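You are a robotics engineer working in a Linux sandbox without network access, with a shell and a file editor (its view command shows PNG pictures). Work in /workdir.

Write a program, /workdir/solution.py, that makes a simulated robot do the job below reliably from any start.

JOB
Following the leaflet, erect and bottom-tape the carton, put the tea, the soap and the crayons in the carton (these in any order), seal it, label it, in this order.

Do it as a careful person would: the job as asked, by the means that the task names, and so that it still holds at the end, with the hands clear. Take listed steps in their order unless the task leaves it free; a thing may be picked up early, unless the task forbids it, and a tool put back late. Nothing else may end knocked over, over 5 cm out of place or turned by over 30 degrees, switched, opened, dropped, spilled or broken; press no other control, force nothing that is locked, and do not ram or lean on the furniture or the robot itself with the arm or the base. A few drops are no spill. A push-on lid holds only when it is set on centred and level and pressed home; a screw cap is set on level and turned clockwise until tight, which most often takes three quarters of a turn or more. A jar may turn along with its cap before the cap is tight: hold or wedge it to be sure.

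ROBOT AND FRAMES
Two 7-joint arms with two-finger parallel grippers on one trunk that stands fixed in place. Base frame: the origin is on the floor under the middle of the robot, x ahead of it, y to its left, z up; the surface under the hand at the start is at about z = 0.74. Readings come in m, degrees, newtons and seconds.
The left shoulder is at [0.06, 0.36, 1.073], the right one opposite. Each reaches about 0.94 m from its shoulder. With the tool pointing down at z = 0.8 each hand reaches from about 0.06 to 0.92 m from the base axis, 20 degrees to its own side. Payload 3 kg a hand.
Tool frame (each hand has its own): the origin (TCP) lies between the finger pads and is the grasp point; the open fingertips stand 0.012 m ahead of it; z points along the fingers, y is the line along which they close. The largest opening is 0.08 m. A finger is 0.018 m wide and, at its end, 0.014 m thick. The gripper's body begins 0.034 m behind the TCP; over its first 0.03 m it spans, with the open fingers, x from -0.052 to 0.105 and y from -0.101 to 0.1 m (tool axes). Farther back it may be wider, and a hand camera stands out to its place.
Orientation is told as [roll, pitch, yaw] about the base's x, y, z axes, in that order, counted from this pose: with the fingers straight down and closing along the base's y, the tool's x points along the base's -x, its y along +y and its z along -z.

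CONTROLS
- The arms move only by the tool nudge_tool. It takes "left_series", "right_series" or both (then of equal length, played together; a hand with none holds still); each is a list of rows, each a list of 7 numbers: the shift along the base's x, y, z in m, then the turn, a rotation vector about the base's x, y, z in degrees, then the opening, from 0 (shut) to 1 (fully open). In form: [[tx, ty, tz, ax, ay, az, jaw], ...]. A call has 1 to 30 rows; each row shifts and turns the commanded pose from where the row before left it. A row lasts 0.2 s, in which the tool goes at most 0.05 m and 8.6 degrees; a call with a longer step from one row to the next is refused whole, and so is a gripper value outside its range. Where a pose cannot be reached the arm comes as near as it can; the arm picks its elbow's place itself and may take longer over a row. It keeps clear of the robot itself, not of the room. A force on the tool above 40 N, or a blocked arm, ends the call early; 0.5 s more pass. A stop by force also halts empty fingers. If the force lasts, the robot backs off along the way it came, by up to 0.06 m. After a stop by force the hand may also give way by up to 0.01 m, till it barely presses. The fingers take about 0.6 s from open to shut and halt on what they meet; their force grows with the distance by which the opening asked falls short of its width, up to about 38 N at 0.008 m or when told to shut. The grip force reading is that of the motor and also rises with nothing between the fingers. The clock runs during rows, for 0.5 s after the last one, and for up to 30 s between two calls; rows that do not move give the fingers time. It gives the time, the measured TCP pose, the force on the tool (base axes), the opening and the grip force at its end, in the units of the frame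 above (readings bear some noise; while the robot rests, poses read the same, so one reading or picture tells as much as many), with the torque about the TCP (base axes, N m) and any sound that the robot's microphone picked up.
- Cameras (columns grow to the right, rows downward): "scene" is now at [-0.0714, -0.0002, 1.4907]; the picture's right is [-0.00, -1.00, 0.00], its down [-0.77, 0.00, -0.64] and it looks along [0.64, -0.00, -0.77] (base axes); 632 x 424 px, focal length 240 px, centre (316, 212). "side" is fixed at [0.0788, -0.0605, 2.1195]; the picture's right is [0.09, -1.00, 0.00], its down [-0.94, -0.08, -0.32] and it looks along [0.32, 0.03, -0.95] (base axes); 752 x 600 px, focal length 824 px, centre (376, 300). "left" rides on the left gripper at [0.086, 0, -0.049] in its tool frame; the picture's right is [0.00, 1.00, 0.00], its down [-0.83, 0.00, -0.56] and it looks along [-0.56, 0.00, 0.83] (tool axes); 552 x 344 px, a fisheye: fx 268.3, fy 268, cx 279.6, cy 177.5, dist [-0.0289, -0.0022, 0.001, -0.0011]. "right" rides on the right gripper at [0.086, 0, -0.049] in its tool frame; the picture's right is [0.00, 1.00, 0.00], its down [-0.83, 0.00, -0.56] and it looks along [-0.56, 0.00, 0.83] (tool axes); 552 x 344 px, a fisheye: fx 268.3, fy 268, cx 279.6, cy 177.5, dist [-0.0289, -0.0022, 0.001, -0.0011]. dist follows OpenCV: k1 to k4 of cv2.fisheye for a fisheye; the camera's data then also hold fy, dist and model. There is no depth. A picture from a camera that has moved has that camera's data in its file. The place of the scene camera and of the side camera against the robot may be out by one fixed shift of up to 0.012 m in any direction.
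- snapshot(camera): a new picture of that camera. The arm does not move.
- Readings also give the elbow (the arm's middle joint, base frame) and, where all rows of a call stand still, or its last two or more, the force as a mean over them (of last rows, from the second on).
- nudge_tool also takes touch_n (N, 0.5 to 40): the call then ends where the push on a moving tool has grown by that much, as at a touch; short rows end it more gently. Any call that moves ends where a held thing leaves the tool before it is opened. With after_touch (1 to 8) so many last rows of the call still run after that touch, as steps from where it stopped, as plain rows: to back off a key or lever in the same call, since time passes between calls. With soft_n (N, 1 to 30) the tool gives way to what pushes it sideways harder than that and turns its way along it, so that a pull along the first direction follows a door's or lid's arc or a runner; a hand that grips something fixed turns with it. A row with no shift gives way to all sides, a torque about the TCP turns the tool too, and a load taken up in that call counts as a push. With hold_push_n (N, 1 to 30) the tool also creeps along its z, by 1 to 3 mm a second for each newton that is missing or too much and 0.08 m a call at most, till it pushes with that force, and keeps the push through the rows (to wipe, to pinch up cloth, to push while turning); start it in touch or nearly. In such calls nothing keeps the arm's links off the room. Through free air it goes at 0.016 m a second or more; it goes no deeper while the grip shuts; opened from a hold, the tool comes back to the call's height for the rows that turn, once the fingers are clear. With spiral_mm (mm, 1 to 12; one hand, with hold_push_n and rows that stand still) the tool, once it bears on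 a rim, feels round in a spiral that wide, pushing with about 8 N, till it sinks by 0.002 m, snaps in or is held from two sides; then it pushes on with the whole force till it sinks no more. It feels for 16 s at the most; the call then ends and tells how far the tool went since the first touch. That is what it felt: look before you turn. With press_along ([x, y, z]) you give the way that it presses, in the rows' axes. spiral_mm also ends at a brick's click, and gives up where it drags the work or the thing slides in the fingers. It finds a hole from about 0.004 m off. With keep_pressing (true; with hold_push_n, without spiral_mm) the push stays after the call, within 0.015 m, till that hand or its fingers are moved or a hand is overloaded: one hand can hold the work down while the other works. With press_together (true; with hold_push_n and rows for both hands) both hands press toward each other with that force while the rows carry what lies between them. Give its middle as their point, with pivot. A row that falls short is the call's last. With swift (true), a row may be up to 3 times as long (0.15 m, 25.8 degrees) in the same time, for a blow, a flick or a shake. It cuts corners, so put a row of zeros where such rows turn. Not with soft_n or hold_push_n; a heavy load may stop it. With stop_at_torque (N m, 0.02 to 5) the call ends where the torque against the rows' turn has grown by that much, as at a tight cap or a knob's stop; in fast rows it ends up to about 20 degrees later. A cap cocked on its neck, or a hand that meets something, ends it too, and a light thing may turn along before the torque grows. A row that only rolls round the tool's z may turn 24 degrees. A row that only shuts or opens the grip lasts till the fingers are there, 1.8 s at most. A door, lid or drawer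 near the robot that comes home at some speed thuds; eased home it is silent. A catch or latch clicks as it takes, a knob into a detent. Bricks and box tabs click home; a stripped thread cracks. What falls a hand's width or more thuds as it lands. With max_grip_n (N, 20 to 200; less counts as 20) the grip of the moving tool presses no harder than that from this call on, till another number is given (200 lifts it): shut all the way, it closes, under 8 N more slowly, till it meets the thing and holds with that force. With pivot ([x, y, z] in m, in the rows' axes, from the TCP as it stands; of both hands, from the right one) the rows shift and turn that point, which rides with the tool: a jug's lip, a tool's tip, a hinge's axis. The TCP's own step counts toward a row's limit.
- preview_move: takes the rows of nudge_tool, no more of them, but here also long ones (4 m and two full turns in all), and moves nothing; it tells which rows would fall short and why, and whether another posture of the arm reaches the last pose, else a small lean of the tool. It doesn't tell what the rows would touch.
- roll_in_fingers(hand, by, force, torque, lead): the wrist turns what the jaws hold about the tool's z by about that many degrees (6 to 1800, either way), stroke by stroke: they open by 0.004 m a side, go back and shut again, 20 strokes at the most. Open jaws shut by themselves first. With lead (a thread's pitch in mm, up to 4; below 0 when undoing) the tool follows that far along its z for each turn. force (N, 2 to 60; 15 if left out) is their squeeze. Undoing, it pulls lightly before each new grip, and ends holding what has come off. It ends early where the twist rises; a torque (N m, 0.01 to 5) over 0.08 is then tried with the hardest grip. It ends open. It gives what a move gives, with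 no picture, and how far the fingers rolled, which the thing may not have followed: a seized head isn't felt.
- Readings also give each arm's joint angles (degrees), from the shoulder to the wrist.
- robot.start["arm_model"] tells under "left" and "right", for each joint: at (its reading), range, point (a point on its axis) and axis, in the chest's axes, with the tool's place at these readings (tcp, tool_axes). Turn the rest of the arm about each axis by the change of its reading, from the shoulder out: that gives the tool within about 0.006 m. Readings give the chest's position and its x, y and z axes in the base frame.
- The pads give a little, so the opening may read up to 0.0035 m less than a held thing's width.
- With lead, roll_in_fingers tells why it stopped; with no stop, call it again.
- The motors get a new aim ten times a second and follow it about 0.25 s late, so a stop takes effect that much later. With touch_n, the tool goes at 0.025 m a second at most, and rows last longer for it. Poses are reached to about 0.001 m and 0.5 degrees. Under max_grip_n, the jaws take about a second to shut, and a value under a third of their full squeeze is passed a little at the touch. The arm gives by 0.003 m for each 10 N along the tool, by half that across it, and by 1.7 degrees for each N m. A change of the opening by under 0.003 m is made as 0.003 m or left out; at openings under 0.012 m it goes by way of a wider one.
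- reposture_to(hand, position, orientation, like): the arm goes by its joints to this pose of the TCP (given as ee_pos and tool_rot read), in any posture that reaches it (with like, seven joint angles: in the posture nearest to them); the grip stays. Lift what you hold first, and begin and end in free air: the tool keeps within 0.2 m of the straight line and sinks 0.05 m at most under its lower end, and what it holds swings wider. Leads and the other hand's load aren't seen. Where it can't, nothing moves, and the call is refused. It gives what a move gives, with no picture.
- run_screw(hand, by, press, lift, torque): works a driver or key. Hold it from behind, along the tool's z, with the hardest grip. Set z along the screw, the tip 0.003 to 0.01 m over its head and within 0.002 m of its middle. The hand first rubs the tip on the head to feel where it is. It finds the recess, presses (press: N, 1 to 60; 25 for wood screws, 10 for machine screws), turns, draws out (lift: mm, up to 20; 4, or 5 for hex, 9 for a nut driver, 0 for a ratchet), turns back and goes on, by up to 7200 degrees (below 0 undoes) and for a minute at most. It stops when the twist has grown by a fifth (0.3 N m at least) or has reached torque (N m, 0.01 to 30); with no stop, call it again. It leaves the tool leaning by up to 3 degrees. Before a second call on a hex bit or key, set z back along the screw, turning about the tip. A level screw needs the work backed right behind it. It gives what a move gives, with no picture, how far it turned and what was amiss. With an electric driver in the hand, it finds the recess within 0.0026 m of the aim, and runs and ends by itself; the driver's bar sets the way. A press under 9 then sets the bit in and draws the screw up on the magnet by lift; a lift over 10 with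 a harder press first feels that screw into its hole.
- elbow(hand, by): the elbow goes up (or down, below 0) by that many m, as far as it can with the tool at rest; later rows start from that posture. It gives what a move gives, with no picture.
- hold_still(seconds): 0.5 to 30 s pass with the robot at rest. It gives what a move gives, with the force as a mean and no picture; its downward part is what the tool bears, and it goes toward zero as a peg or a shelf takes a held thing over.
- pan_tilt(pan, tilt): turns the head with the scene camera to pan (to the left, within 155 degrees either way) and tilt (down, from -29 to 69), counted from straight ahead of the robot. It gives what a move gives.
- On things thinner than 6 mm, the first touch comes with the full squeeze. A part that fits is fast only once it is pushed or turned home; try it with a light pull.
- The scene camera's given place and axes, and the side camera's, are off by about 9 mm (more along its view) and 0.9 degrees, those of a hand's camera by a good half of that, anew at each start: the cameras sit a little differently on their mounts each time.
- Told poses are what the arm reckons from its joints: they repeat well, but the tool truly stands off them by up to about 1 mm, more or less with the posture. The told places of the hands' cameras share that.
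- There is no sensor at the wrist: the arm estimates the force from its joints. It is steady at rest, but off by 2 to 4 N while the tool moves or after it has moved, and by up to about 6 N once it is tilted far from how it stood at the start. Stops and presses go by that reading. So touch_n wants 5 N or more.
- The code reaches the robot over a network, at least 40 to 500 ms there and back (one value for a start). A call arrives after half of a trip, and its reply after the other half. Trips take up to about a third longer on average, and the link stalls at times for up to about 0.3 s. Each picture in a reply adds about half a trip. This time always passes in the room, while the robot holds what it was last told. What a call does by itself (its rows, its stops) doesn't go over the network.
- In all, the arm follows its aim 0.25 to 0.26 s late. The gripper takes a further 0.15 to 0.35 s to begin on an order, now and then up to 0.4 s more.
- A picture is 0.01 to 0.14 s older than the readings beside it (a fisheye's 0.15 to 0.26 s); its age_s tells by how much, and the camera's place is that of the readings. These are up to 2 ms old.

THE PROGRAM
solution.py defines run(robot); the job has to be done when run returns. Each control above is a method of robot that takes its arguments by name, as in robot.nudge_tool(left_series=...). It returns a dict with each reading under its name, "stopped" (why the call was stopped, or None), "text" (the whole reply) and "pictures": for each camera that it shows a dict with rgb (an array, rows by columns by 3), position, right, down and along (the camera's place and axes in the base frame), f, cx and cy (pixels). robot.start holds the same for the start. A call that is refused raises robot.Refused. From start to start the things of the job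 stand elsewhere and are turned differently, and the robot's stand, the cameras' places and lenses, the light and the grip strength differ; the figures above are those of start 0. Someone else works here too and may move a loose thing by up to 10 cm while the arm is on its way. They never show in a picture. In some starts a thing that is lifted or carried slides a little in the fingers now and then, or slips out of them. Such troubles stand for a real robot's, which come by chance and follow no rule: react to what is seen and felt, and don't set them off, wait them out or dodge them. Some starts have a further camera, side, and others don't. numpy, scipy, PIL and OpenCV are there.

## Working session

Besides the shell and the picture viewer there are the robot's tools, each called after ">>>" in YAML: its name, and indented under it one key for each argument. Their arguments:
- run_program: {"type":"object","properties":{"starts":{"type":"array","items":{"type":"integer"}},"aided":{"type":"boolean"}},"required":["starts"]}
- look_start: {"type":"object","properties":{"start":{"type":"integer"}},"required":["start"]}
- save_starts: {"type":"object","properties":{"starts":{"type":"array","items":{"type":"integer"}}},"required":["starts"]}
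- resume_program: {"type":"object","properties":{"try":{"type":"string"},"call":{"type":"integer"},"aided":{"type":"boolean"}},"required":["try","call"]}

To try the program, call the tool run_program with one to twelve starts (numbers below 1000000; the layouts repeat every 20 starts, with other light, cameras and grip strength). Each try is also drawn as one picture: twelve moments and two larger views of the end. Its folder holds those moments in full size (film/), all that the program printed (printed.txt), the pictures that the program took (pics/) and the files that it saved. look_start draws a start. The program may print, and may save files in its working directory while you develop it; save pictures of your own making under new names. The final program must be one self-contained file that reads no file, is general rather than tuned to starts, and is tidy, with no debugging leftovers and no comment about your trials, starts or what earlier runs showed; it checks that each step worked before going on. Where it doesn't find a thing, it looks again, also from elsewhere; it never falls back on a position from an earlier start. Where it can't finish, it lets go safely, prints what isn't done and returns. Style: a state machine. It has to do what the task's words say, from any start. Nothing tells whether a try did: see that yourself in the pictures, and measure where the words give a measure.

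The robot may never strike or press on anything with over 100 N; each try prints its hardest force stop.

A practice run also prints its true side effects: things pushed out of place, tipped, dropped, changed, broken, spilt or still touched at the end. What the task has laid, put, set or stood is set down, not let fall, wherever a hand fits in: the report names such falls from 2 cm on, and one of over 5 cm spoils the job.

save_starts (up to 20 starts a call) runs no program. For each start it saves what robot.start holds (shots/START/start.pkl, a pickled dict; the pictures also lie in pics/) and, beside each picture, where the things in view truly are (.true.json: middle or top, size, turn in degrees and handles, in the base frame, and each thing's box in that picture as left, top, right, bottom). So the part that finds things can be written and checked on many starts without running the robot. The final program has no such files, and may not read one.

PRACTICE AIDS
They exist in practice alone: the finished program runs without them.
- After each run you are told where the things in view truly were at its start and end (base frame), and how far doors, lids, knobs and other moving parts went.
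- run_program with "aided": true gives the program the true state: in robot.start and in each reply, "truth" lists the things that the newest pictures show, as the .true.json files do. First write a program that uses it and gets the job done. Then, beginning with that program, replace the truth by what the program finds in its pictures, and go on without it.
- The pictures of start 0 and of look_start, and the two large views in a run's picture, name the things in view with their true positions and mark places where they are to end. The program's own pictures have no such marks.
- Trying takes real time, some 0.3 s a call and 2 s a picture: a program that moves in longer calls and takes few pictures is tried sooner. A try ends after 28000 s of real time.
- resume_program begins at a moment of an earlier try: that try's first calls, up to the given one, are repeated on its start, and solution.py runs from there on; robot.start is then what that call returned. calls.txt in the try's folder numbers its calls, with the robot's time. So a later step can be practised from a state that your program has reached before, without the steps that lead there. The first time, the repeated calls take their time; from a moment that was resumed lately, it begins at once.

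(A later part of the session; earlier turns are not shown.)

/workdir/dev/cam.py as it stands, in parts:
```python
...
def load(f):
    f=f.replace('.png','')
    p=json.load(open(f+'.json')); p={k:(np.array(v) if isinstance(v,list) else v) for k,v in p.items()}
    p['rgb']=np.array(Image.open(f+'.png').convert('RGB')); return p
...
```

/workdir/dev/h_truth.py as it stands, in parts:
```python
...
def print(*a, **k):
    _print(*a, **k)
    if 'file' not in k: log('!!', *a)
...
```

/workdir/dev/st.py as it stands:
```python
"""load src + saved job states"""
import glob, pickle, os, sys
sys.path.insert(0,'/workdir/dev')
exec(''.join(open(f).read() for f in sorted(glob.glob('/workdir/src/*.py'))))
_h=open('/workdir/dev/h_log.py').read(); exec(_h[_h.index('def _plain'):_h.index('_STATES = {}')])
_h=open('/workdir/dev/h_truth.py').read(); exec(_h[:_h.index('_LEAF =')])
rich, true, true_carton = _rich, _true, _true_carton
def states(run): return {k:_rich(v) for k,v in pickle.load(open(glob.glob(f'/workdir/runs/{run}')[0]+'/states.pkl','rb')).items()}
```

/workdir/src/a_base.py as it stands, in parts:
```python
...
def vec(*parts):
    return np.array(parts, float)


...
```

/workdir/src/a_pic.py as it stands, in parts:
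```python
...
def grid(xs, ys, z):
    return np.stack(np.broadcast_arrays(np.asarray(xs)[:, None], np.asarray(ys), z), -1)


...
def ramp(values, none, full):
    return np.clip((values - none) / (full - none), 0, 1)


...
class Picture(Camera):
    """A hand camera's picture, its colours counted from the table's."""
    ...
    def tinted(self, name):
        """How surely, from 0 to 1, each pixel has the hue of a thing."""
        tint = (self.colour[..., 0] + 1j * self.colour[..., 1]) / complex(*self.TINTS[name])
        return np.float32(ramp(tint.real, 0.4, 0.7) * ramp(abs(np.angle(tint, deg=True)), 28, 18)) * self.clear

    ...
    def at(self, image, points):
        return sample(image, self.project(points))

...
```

```bash
cd /workdir/dev && export OMP_NUM_THREADS=1 && cat > v11.py <<'E'
from vd import *
import json; from PIL import Image
fs=sorted(glob.glob('../runs/076*/pics/*_left.png'),key=lambda f:int(f.split('/')[-1].split('_')[0]))
S=states('076_start75'); e=S[423][2]; out=[]
print([f.split('/')[-1] for f in fs])
for f in fs[-14:][0:5:2]:
    t=json.load(open(f[:-3]+'json')); t['rgb']=np.array(Image.open(f).convert('RGB'))
    for k in ('position','right','down','along','dist'): t[k]=np.array(t[k])
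    t.update(position=vec(0.086,0,-0.049),right=Y,down=vec(-0.827,0,-0.562),along=vec(-0.562,0,0.827))
    p=Picture(t,e['mounts']['left'],e['colours']['left']); print(p.eye*1000)
    G=grid(np.arange(-0.02,0.14,0.0004),np.arange(-0.09,0.05,0.0004),-0.026)
    a=np.uint8(255*(p.at(t['rgb'],G)/255)**0.7); b=np.dstack([np.uint8(255*p.at(m,G)) for m in (p.tinted('red'),p.tinted('tape'),np.float32(ramp(p.colour[...,0]-p.colour[...,1],0,0.6)))])
    for im in a,b: im[::50,::2]=255; im[::2,25::50]=255
    out.append(np.vstack([a,b]))
cv2.imwrite('/tmp/a.png',np.hstack(out)[...,::-1])
E
python v11.py
```

```text
['489_left.png', '491_left.png', '493_left.png', '500_left.png', '505_left.png', '513_left.png', '515_left.png', '517_left.png', '519_left.png', '521_left.png', '523_left.png', '525_left.png', '527_left.png', '529_left.png']
[ 78.5   -4.23 -43.35]
[ 78.5   -4.23 -43.35]
[ 78.5   -4.23 -43.35]
```

View /tmp/a.png

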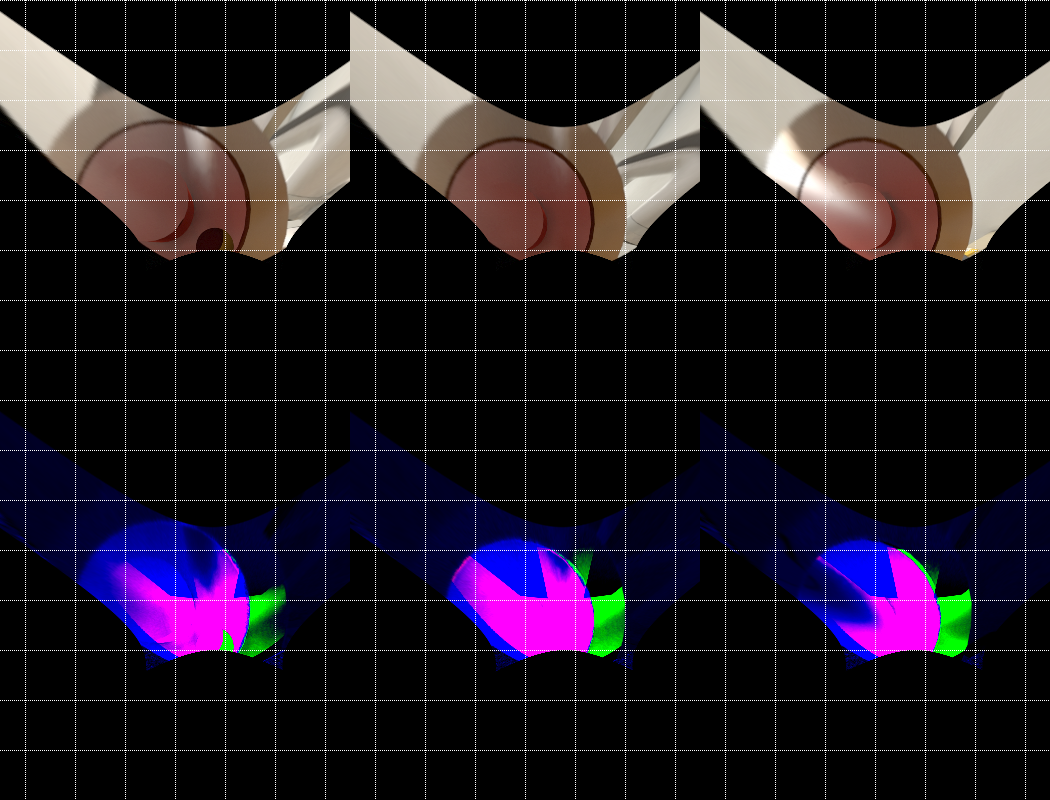

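```bash
cd /workdir; wc -l src/*; cat src/d_job.py
```

```text
  331 src/a_base.py
  137 src/a_pic.py
  254 src/a_shapes.py
  153 src/b_eyes.py
  367 src/c_plan.py
  503 src/d_job.py
 1745 total
# ---------------------------------------------------------------------------- the job

class Job:
    """The state machine. Each state is a method that returns the name of the next one.

    survey > make_room > lay_out > stand_up > inspect. From there on, inspect checks the carton after
    each step and picks the next: square, place_tube, spread, fold_ends, fold_sides, take_gun (> tape >
    return_gun > check_gun), turn_over, spread, pack, the same folding and taping, place_parcel,
    take_label (> stick_label), finish. Any trouble leads to recover, too much of it to give_up.
    """

    STEPS = ('erect the carton', 'tape the bottom', *(f'pack the {name}' for name in GOODS), 'tape the top', 'label the carton')
    MOST_VISITS = 9

    def __init__(self, robot):
        self.arms = Arms(robot)
        self.eyes = Eyes(robot, self.arms)
        self.state, self.visits, self.done = 'survey', Counter(), set()
        self.layout = self.flat = None
        self.carton = self.before = None                # the carton as last seen or expected, and as it was before the step
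        self.gun_home = self.good_home = None           # where what is in the hands came from
        self.packed, self.sounded_right = {}, False

    def run(self):
        while self.state:
            self.visits[self.state] += 1
            if self.state != 'inspect' and self.visits[self.state] > self.MOST_VISITS:
                self.state = 'give_up'
            try:
                self.state = getattr(self, self.state)()
            except (Trouble, self.arms.robot.Refused) as trouble:
                print(f'{self.state}: {trouble}')
                self.state = 'recover'
        missing = [step for step in self.STEPS if step not in self.done]
        print('Not done: ' + ', '.join(missing) if missing else 'The carton is packed, sealed and labelled.')

    def expect(self, **changes):
        self.before, self.carton = self.carton, self.carton._replace(**changes)

    def look_at_carton(self):
        """Measures the carton. Tells whether it stands."""
        seen = self.eyes.carton(*filter(None, (self.carton, self.before)))
        self.flat, self.carton, self.before = (None, seen, None) if isinstance(seen, Carton) else (seen, None, None)
        return self.carton is not None

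    def askew(self):
        return self.carton.end == 'bottom' and self.carton.skew < 83 and max(self.carton.flaps) < 20

    def inspect(self):
        if not self.look_at_carton():
            return 'lay_out'
        box, _, flaps, end = self.carton
        if flaps == SEALED:
            return 'check_tape'
        if self.askew():
            return 'square' if box.heading > 35 else 'place_tube'
        self.done.add('erect the carton')
        if min(flaps) > 25:
            return 'take_gun' if box.near(self.layout.work, 0.01, 5) or self.visits['centre'] > 2 else 'centre'
        if not box.near(self.layout.work, *((0.015, 5) if end == 'bottom' and abs(flaps[2]) < 10 else (0.05, 20))):
            return 'place_tube'
        if end == 'top':
            self.layout.open_carton = box
            for name in [name for name in self.layout.goods if self.eyes.holds(box, name) and self.visits['pack']]:
                self.packed[name] = self.layout.goods.pop(name)
                self.done.add(f'pack the {name}')
            if self.layout.goods:
                return 'pack' if max(flaps[2:]) < -52 else 'spread'
        if min(flaps[:2]) < 40:
            return 'fold_ends' if max(flaps[2:]) < -23 else 'spread'
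        return 'fold_sides'

    def check_tape(self):
        box, _, _, end = self.carton
        if f'tape the {end}' in self.done or self.sounded_right and self.eyes.taped(box, RIM[end]):
            self.done.add(f'tape the {end}')
        elif self.visits['tape'] < 2:
            return 'take_gun'
        return 'turn_over' if end == 'bottom' else 'check_label'

    def check_label(self):
        if self.eyes.labelled(label_place(self.carton.box), RIM['top'] + CARD):
            self.done.add('label the carton')
            return 'finish'
        return 'place_parcel'

    def finish(self):
        self.arms.park()

    # ---- trouble

    def withdraw(self):
        """Puts a good in the hand back, and takes the hands away from the work."""
        arms = self.arms
        if arms.holds('right') and self.good_home:
            self.set_down(self.good_home)
        free = [h for h in HANDS if not (h == 'left' and self.gun_home and arms.holds(h))]
        arms.go(**{h: [arms.aim[h].opened(min(arms.width(h) / 0.08 + 0.2, 1))] for h in free})
        arms.go(**{h: [arms.aim[h].shifted(-0.015 * arms.aim[h].R[:, 2])] for h in free}, exact=False)
        arms.park(*free)

    def recover(self):
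        self.withdraw()
        if self.gun_home:
            return 'return_gun' if self.arms.holds('left') else 'check_gun'
        return 'inspect' if self.carton else 'make_room' if self.layout and self.layout.work else 'survey'

    def give_up(self):
        for action in self.withdraw, self.drop_nothing, self.withdraw:
            with suppress(Trouble, self.arms.robot.Refused):
                action()

    def drop_nothing(self):
        """Lowers whatever the hands still hold till it rests on something."""
        self.gun_home = self.good_home = None
        for hand in filter(self.arms.holds, HANDS):
            with suppress(Trouble):
                self.arms.move(hand, self.arms.aim[hand].at_height(0.02), step=0.005, exact=False)

    # ---- getting ready

    def survey(self):
        self.layout, self.flat = self.eyes.survey()
        self.layout.choose_places(self.flat)
        return 'make_room'

    def make_room(self):
        names = self.layout.in_the_way()
        if not names:
            return 'lay_out'
        name = max(names, key=lambda name: round(self.layout.best_grip(name, MOVING)[2], 3))
        self.layout.goods[name] = self.eyes.good(name, self.layout.goods[name])
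        if name in self.layout.in_the_way():
            self.put_aside(name)
        return 'make_room'

    def put_aside(self, name):
        pose, spot, room = self.layout.best_grip(name, MOVING)
        if room < 0.001:
            return self.drag(name)
        goal, room = self.layout.free_place(name)
        if room < 0:
            raise Trouble(f'there is no room to put the {name} aside')
        self.take_good(name, pose)
        self.set_down(Pose(goal.world(spot.local(pose.p)), goal.axes @ spot.axes.T @ pose.R, pose.jaw))
        self.layout.goods[name].spot = goal
        if not self.eyes.good_in_place(name, self.layout.goods[name]):
            self.layout.goods[name] = self.eyes.good(name, self.layout.goods[name])

    def drag(self, name):
        arms, (pose, shift) = self.arms, self.layout.best_drag(name)
        arms.travel(right=pose.raised(0.02))
        arms.press('right', pose, 9)
        arms.move('right', arms.aim['right'].shifted(shift), step=0.006)

    def take_good(self, name, pose):
        good = self.layout.goods[name]
        self.arms.travel(right=pose.raised(0.05))
        if not self.eyes.good_in_place(name, good):
            raise Trouble(f'the {name} has been moved')
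        self.arms.move('right', pose, step=0.015)
        if abs(self.arms.grip('right', 0.0) - good.size[1]) > 0.006:
            raise Trouble(f'the {name} is not between the fingers')
        self.good_home = pose

    def set_down(self, pose):
        self.arms.travel(right=pose.raised(0.02).opened(None))
        with suppress(Trouble):                         # if it has slid in the fingers, it meets the table early
            self.arms.move('right', pose.raised(0.001).opened(None), step=0.006)
        self.arms.grip('right', pose.jaw)
        self.good_home = None
        self.arms.move('right', pose.raised(0.1))

    # ---- erecting the carton

    def lay_out(self):
        """Slides the flat carton under the left fingertips to where it is opened, its bottom flaps toward the robot."""
        arms, goal = self.arms, self.layout.stand.moved(by=-90)
        self.flat = flat = self.eyes.flat(self.flat)
        if flat.near(goal, 0.025, 10):
            return 'stand_up'
        by = wrap(goal.heading - flat.heading)
        by += 3 * np.sign(by)                           # the card lags behind the fingers
        yaw = -60 - by / 2
        if not flat.near(goal, 0.04, 180):              # both fingers bear only if they slide abreast
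            yaw += wrap(heading_of(goal.origin - flat.origin) - yaw, 180)
            yaw += 180 * (yaw < -185) - 180 * (yaw > 55)
            by = np.clip(yaw + by, -185, 55) - yaw
        way = [flat] + [Spot(goal.x, goal.y, flat.heading + part) for part in np.linspace(0, by, 7)]
        self.flat = way[-1]
        way = [touching(spot(0.02, 0, 0.011), leaning(level(yaw + spot.heading - flat.heading), 0), 1.0) for spot in way]
        arms.park('right')
        arms.travel(left=way[0].raised(0.025))
        if not self.eyes.flat_in_place(flat):
            raise Trouble('the flat carton has been moved')
        arms.press('left', way[0], 11)
        arms.move('left', *[pose.shifted(arms.aim['left'].p - way[0].p) for pose in way], step=0.02)
        arms.move('left', way[-1].raised(0.05))
        return 'lay_out'

    def stand_up(self):
        """Lifts a bottom flap, stands the carton up by it and swings it open once, after which it stands by itself."""
        arms, flat, stand = self.arms, self.flat, self.layout.stand
        arms.travel(left=pinning(flat, 0.025), right=lifting_flap(flat, 3, 0.082).raised(0.02))
        arms.go([pinning(flat, 0.002)], [lifting_flap(flat, 3, 0.082)], step=0.005)
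        arms.move('right', *[lifting_flap(flat, a, 0.066) for a in (3, 12, 25, 40, 55)],
                  lifting_flap(flat, 65, 0.064), lifting_flap(flat, 65, 0.042), step=0.006)
        grip = arms.aim['right']._replace(p=flat(0.049, -0.049 - 0.047 * cos(65), 0.01 + 0.047 * sin(65)), jaw=0.0)
        arms.move('right', grip, step=0.008)
        if not 0.0015 < arms.grip('right', 0.0) < 0.006:
            raise Trouble('the bottom flap is not between the fingers')
        self.before, self.carton = flat, Carton(stand.moved(by=72), 40, (0, 0, 0, -27), 'bottom')
        swinging, holding = opening(stand, 3)
        ready = swinging.shifted(0.02 * stand.a)
        arms.move('left', arms.aim['left'].raised(0.05), ready.shifted(0.1 * stand.n))
        arms.move('right', Pose(grip.p + 0.08 * UP + 0.03 * flat.n, lifting_flap(flat, 0, 0).R), holding.raised(0.015), step=0.02)
        arms.move('right', holding.raised(0.015), holding.raised(0.015), holding, step=0.005)
        arms.move('left', ready, step=0.02)
        arms.go(*zip(*[opening(stand, skew) for skew in np.linspace(3, 90, 10)]), step=0.008)
        arms.wait(2)
        arms.go(*zip(*[opening(stand, skew) for skew in np.linspace(90, 35, 6)]), step=0.008)
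        arms.grip('right', 0.5)
        arms.go([arms.aim['left'].shifted(0.08 * stand.n)], [arms.aim['right'].raised(0.07)])
        return 'inspect'

    def square(self):
        """Pushes the sharp corners together well past square, so that the tube springs back to square."""
        box, skew, *_ = self.carton
        self.carton = self.carton._replace(box=Spot(box.x, box.y, heading_of(LENGTH * box.a + WIDTH * level(box.heading + skew)) - 35), skew=88)
        self.arms.travel(**dict(zip(HANDS, squeezing(box, skew, skew, 0.03))))
        self.arms.go(*zip(*[squeezing(box, skew, angle) for angle in np.linspace(skew, 135, 10)]), step=0.008)
        self.arms.wait(2)
        self.arms.go(*zip(*[squeezing(box, skew, angle) for angle in np.linspace(135, 60, 6)]), step=0.008)
        return 'inspect'

    def place_tube(self):
        """Takes the tube by its front flap to the work place, or back to where it can be squared."""
        arms, carton = self.arms, self.carton
        goal = self.layout.stand.moved(by=52) if self.askew() else self.layout.work
        way = [holding_front_flap(carton.box.toward(goal, share), *carton[1:]) for share in np.linspace(0, 1, 10)]
        arms.park('right')
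        arms.travel(left=way[0].opened(0.6))
        if arms.grip('left', 0.0) < 0.0015:
            raise Trouble('the front flap is not between the fingers')
        arms.move('left', *[pose.raised(0.002) for pose in way], way[-1], step=0.02)
        arms.grip('left', 0.4)
        self.carton = carton._replace(box=goal)
        return 'inspect'

    # ---- shutting an end

    def spread(self):
        """Bends the long flaps outward, clear of the short ones; at the top so far that the hand can reach in."""
        arms, box, rim = self.arms, self.carton.box, RIM[self.carton.end]
        most, rest = (80, 38) if self.carton.end == 'bottom' else (115, 67)
        start = -vec(*self.carton.flaps[2:])
        levers = np.interp(start - start[::-1], (-25, 0, 25), (0.058, 0.053, 0.042))   # evens out the two pushes, or the tube would slide

        def both(angles):
            return [[spreading(box, rim, side, angle, lever) for angle in column]
                    for side, column, lever in zip((1, -1), np.transpose(angles), levers)]

        arms.travel(**{h: way[0] for h, way in zip(HANDS, both([start - 14]))})
        arms.go(*both([np.minimum(start + by, most) for by in np.linspace(0, most - start.min(), 14)]))
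        arms.wait(1 if self.carton.end == 'bottom' else 4)
        arms.go(*both([(angle, angle) for angle in np.linspace(most, rest - 20, 5)]))
        self.carton = self.carton._replace(flaps=(0, 0, -rest, -rest))
        return 'inspect'

    def fold_ends(self):
        """Folds a short flap in by pressing on its edge, which pins the light carton to the table meanwhile."""
        box, rim = self.carton.box, RIM[self.carton.end]
        flaps = list(self.carton.flaps)
        standing, end = (0, -1) if flaps[0] < 40 else (1, 1)
        angles = np.linspace(flaps[standing], 90, 10)
        way = [folding_end(box, rim, end, angle, np.interp(angle, (20, 60), (0.068, 0.074))) for angle in angles]
        self.arms.travel(left=Arms.PARK['left'], right=way[0].raised(0.015))
        self.arms.move('right', *way, step=0.004)
        self.arms.move('right', *[folding_end(box, rim, end, angle, 0.059, 0.013) for angle in (100, 110)], step=0.008)
        self.arms.move('right', *[folding_end(box, rim, end, angle, 0.075) for angle in range(90, 39, -10)], step=0.015)
        flaps[standing] = 54
        self.carton = self.carton._replace(flaps=tuple(flaps))
        return 'inspect'

    def fold_sides(self):
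        """Folds the long flaps over the short ones, which are held down for it, and creases them."""
        arms, box, rim = self.arms, self.carton.box, RIM[self.carton.end]
        starts = {h: max(angle - 15, -80) for h, angle in zip(HANDS, self.carton.flaps[2:])}
        arms.travel(left=beside_flap(box, rim, 1, starts['left']), right=holding_ends(box, rim, -0.06))
        arms.move('right', holding_ends(box, rim, 0.02), step=0.01)
        for hand, side in SIDE.items():
            if hand == 'right':
                arms.travel(right=beside_flap(box, rim, side, starts[hand]))
            way = [folding_side(box, rim, side, angle) for angle in np.linspace(starts[hand], 90, 14)]
            arms.move(hand, *way, way[-1].raised(-0.007), step=0.008)
        arms.wait(8)
        arms.go(*[[folding_side(box, rim, side, angle) for angle in (75, 60, 45, 30, 10)] for side in (1, -1)])
        self.carton = self.carton._replace(flaps=(88, 88, 48, 48))
        return 'inspect'

    def slide(self, goal):
        """Slides the carton between both hands."""
        box, rim = self.carton.box, RIM[self.carton.end]

        def both(spot, gap):
            return [[pushing(spot, rim, side, gap)] for side in (1, -1)]

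        self.arms.travel(**{h: way[0] for h, way in zip(HANDS, both(box, 0.012))})
        self.arms.go(*both(box, -0.002), step=0.005)
        self.carton = self.carton._replace(box=goal)
        self.arms.go(*both(goal, -0.002), step=0.01)
        self.arms.go(*both(goal, 0.012), step=0.01)
        return 'inspect'

    def centre(self):
        return self.slide(self.layout.work)

    # ---- taping

    def gun_way(self):
        """From over the gun's place to beside the carton. The gun is rolled on edge first, where its weight cannot twist it."""
        box, lying = self.carton.box, gripping_gun(self.layout.gun, 44)
        on_edge, hanging = taping(box.moved(left=0.1), RIM['bottom'], ((0.14, 0.18, 150, 0), (0.0, 0.1, 100, 0)))
        return lying.at_height(0.2), on_edge._replace(p=vec(0.62, self.layout.gun.y / 2 + 0.12, TABLE + 0.44)), hanging

    def lift_gun(self):
        arms, gun = self.arms, self.layout.gun
        pose = gripping_gun(gun).opened(0.55)
        behind = pose.shifted(-0.012 * gun.a)
        arms.travel(left=behind.raised(0.06)._replace(R=turn(30 * UP) @ pose.R))
        arms.move('left', behind.raised(0.06))
        if not self.eyes.gun_in_place(gun):
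            raise Trouble('the gun has been moved')
        arms.move('left', behind, pose, step=0.01)
        if abs(arms.grip('left', 0.0) - 0.022) > 0.004:
            raise Trouble("the gun's handle is not between the fingers")
        self.gun_home = self.gun_home or gun
        arms.move('left', *[gripping_gun(gun, rolled) for rolled in range(4, 45, 4)], exact=False)

    def set_gun_down(self):
        pose = gripping_gun(self.gun_home)
        self.layout.gun = self.gun_home
        self.arms.move('left', pose.raised(0.15), pose.raised(0.06), step=0.025, exact=False)
        with suppress(Trouble):                         # if it has slid in the fingers, it meets the table early
            self.arms.move('left', pose, step=0.008)
        self.arms.grip('left', 0.55)
        self.arms.move('left', self.arms.aim['left'].shifted(-0.012 * self.gun_home.a))

    def take_gun(self):
        self.layout.gun = self.eyes.gun(self.layout.gun)
        self.lift_gun()
        lifted, on_edge, hanging = self.gun_way()
        self.arms.move('left', lifted, on_edge, step=0.025, exact=False)
        self.arms.straighten('left')
        self.arms.cross('left', hanging)
        return 'tape'

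    def tape(self):
        """Runs the gun up the near wall, along the seam and down the far wall, while the right hand holds the carton."""
        arms, box, rim = self.arms, self.carton.box, RIM[self.carton.end]
        if not self.eyes.carton(self.carton).box.near(box, 0.008, 3):
            raise Trouble('the carton has been moved')
        slip = self.eyes.gun_slip()
        if (abs(slip) > (0.012, 0.007, 6)).any():
            raise Trouble('the gun has slipped in the fingers')
        twist = np.interp(arms.reading['left_grasp_force'], (20, 38), (22, 15))

        def roll(way, step):
            arms.move('left', *taping(box, rim, way, slip, twist, self.carton.skew), step=step)
            return arms.heard

        arms.heard = ''
        arms.travel(right=holding_seam(box, rim, -0.06))
        arms.press('right', holding_seam(box, rim, 0.004), 25)
        self.expect(flaps=SEALED)
        roll(TAPE_START, 0.025)
        self.sounded_right = False
        caught = 'rip' in roll(TAPE_NEAR, 0.005)
        roll(TAPE_CORNER, 0.005)
        landing = taping(box, rim, TAPE_LAND, slip)[0]
        arms.press('left', landing.raised(0.005), 8)
        slip[0] += arms.aim['left'].p[2] - landing.p[2]
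        roll(TAPE_LAND, 0.005)
        clear = holding_lid(box, rim, -0.05)
        arms.move('right', arms.aim['right'].raised(0.02), arms.aim['right'].raised(0.04).shifted(-0.14 * box.n),
                  clear.shifted(0.06 * box.a - 0.12 * box.n))
        roll(TAPE_TOP, 0.008)
        arms.move('right', clear)
        arms.press('right', holding_lid(box, rim, 0.004), 20)
        torn = 'snap' in roll(TAPE_FAR, 0.005)
        arms.heard = ''
        for stage in TAPE_CUT:
            if 'snap' in roll([stage], 0.005):
                self.sounded_right = caught and not torn
                break
        roll([(*stage[:3], 0), *TAPE_END], 0.02)
        arms.move('right', clear)
        return 'return_gun'

    def return_gun(self):
        _, on_edge, hanging = self.gun_way()
        self.arms.move('left', self.arms.aim['left'].at_height(hanging.p[2] - TABLE - 0.02), exact=False)
        if self.arms.aim['left'].R[2, 0] < -0.4:
            self.arms.cross('left', hanging)
            self.arms.cross('left', on_edge)
        self.set_gun_down()
        return 'check_gun'

    def check_gun(self):
        self.layout.gun = self.eyes.gun(self.layout.gun)
        if self.layout.gun.near(self.gun_home, 0.02, 12) or self.visits['check_gun'] > 4:
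            self.gun_home = None
            return 'inspect'
        self.lift_gun()
        self.set_gun_down()
        return 'check_gun'

    # ---- turning it upright and packing it

    def turn_over(self):
        """Clamps the carton between the open fingertips of both hands and turns it end over end."""
        arms, box, work = self.arms, self.carton.box, self.layout.work

        def both(*stages):
            return [[clamping(box.toward(work, stage[0] / 180), side, *stage) for stage in stages] for side in (1, -1)]

        arms.travel(**{h: way[0] for h, way in zip(HANDS, both((0, 0.02)))})
        arms.go(*both((0, -0.005)), step=0.005)
        self.expect(box=work, skew=180 - self.carton.skew, flaps=(0, 0, 0, 0), end='top')
        arms.go(*both(*[(turned, -0.005, 0.008) for turned in np.linspace(0, 180, 30)]))
        arms.go(*both((180, -0.005)), step=0.004)
        arms.go(*both((180, 0.025)), step=0.01)
        self.visits = Counter(turn_over=self.visits['turn_over'])
        return 'inspect'

    def pack(self):
        arms, layout, box = self.arms, self.layout, self.carton.box
        name = next(iter(layout.goods))
        good = layout.goods[name] = self.eyes.good(name, layout.goods[name])
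        style, (ahead, yaw) = packing_style(name, good.size), BERTHS[name]
        pose, _, room = layout.best_grip(name, [style])
        if room < 0.003:
            self.put_aside(name)
            return 'pack'
        arms.park('left')
        self.take_good(name, pose)
        floor = 2 * CARD + (self.packed['soap'].size[2] if name == 'crayons' else 0)
        down = Pose(box(ahead, 0, max(0.069, floor + good.size[2] + style.over_top - 0.002)), leaning(level(box.heading + yaw), 0))
        arms.travel(right=down.raised(0.035))
        with suppress(Trouble):                         # if it has slid in the fingers, it meets the floor early
            arms.move('right', down, step=0.006)
        arms.grip('right', pose.jaw)
        self.good_home = None
        arms.move('right', down.at_height(0.26))
        return 'inspect'

    # ---- labelling

    def place_parcel(self):
        """Slides the sealed carton between both hands to where it leaves room at the feeder."""
        box = self.carton.box
        goal = self.layout.labelling_place(box)
        if box.near(goal, 0.015, 180) or self.visits['place_parcel'] > 2:
            return 'take_label'
        return self.slide(goal)

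    def take_label(self):
        """Pinches the end of the label that stands out of the feeder and peels it off."""
        arms, top = self.arms, FEEDER[2]
        arms.park('left')
        self.layout.label = label = self.eyes.label(self.layout.label)
        ready = holding_label(label, -0.08, top + 0.005, 0.4)
        arms.travel(right=ready)
        arms.move('right', holding_label(label, -0.04, top + 0.005), holding_label(label, -0.04, top + 0.013), step=0.006)
        arms.move('right', holding_label(label, -0.042, top + 0.017, 0.2))
        arms.move('right', holding_label(label, -0.044, top + 0.021, 0.0))
        arms.grip('right', 0.0)
        arms.move('right', holding_label(label, -0.04, top + 0.09), step=0.005)
        arms.move('right', holding_label(label, -0.04, top + 0.2))
        self.eyes.glance('right')
        return 'stick_label'

    def stick_label(self):
        """Sets the label's free end on the front flap, pins it there, lets go and dabs it down all over."""
        arms, lid = self.arms, RIM['top'] + CARD
        label = label_place(self.carton.box)
        start = laying_label(label, lid, 0)
        arms.travel(left=pressing_label(label, 0.04, -0.16, lid + 0.04))
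        arms.move('right', start.raised(0.1), start.raised(0.015))
        arms.move('right', start, laying_label(label, lid, 0.02), step=0.004)
        arms.move('left', pressing_label(label, 0.04, -0.012, lid + 0.03), step=0.02)
        arms.go([pressing_label(label, 0.04, -0.012, lid - 0.002)], [laying_label(label, lid, 0.04)], step=0.004)
        arms.grip('right', 0.25)
        arms.move('right', arms.aim['right'].shifted(-0.04 * label.a), step=0.004)
        arms.move('right', arms.aim['right'].shifted(0.14 * label.n + 0.03 * UP))
        for left in (0, -0.02, 0.02):
            arms.move('left', *[pressing_label(label, ahead, left, lid + height)
                                for ahead in np.linspace(0.04, -0.04, 5) for height in (0.02, 0.003, -0.002, -0.002, 0.02)], step=0.012)
        return 'inspect'


def run(robot):
    Job(robot).run()
```

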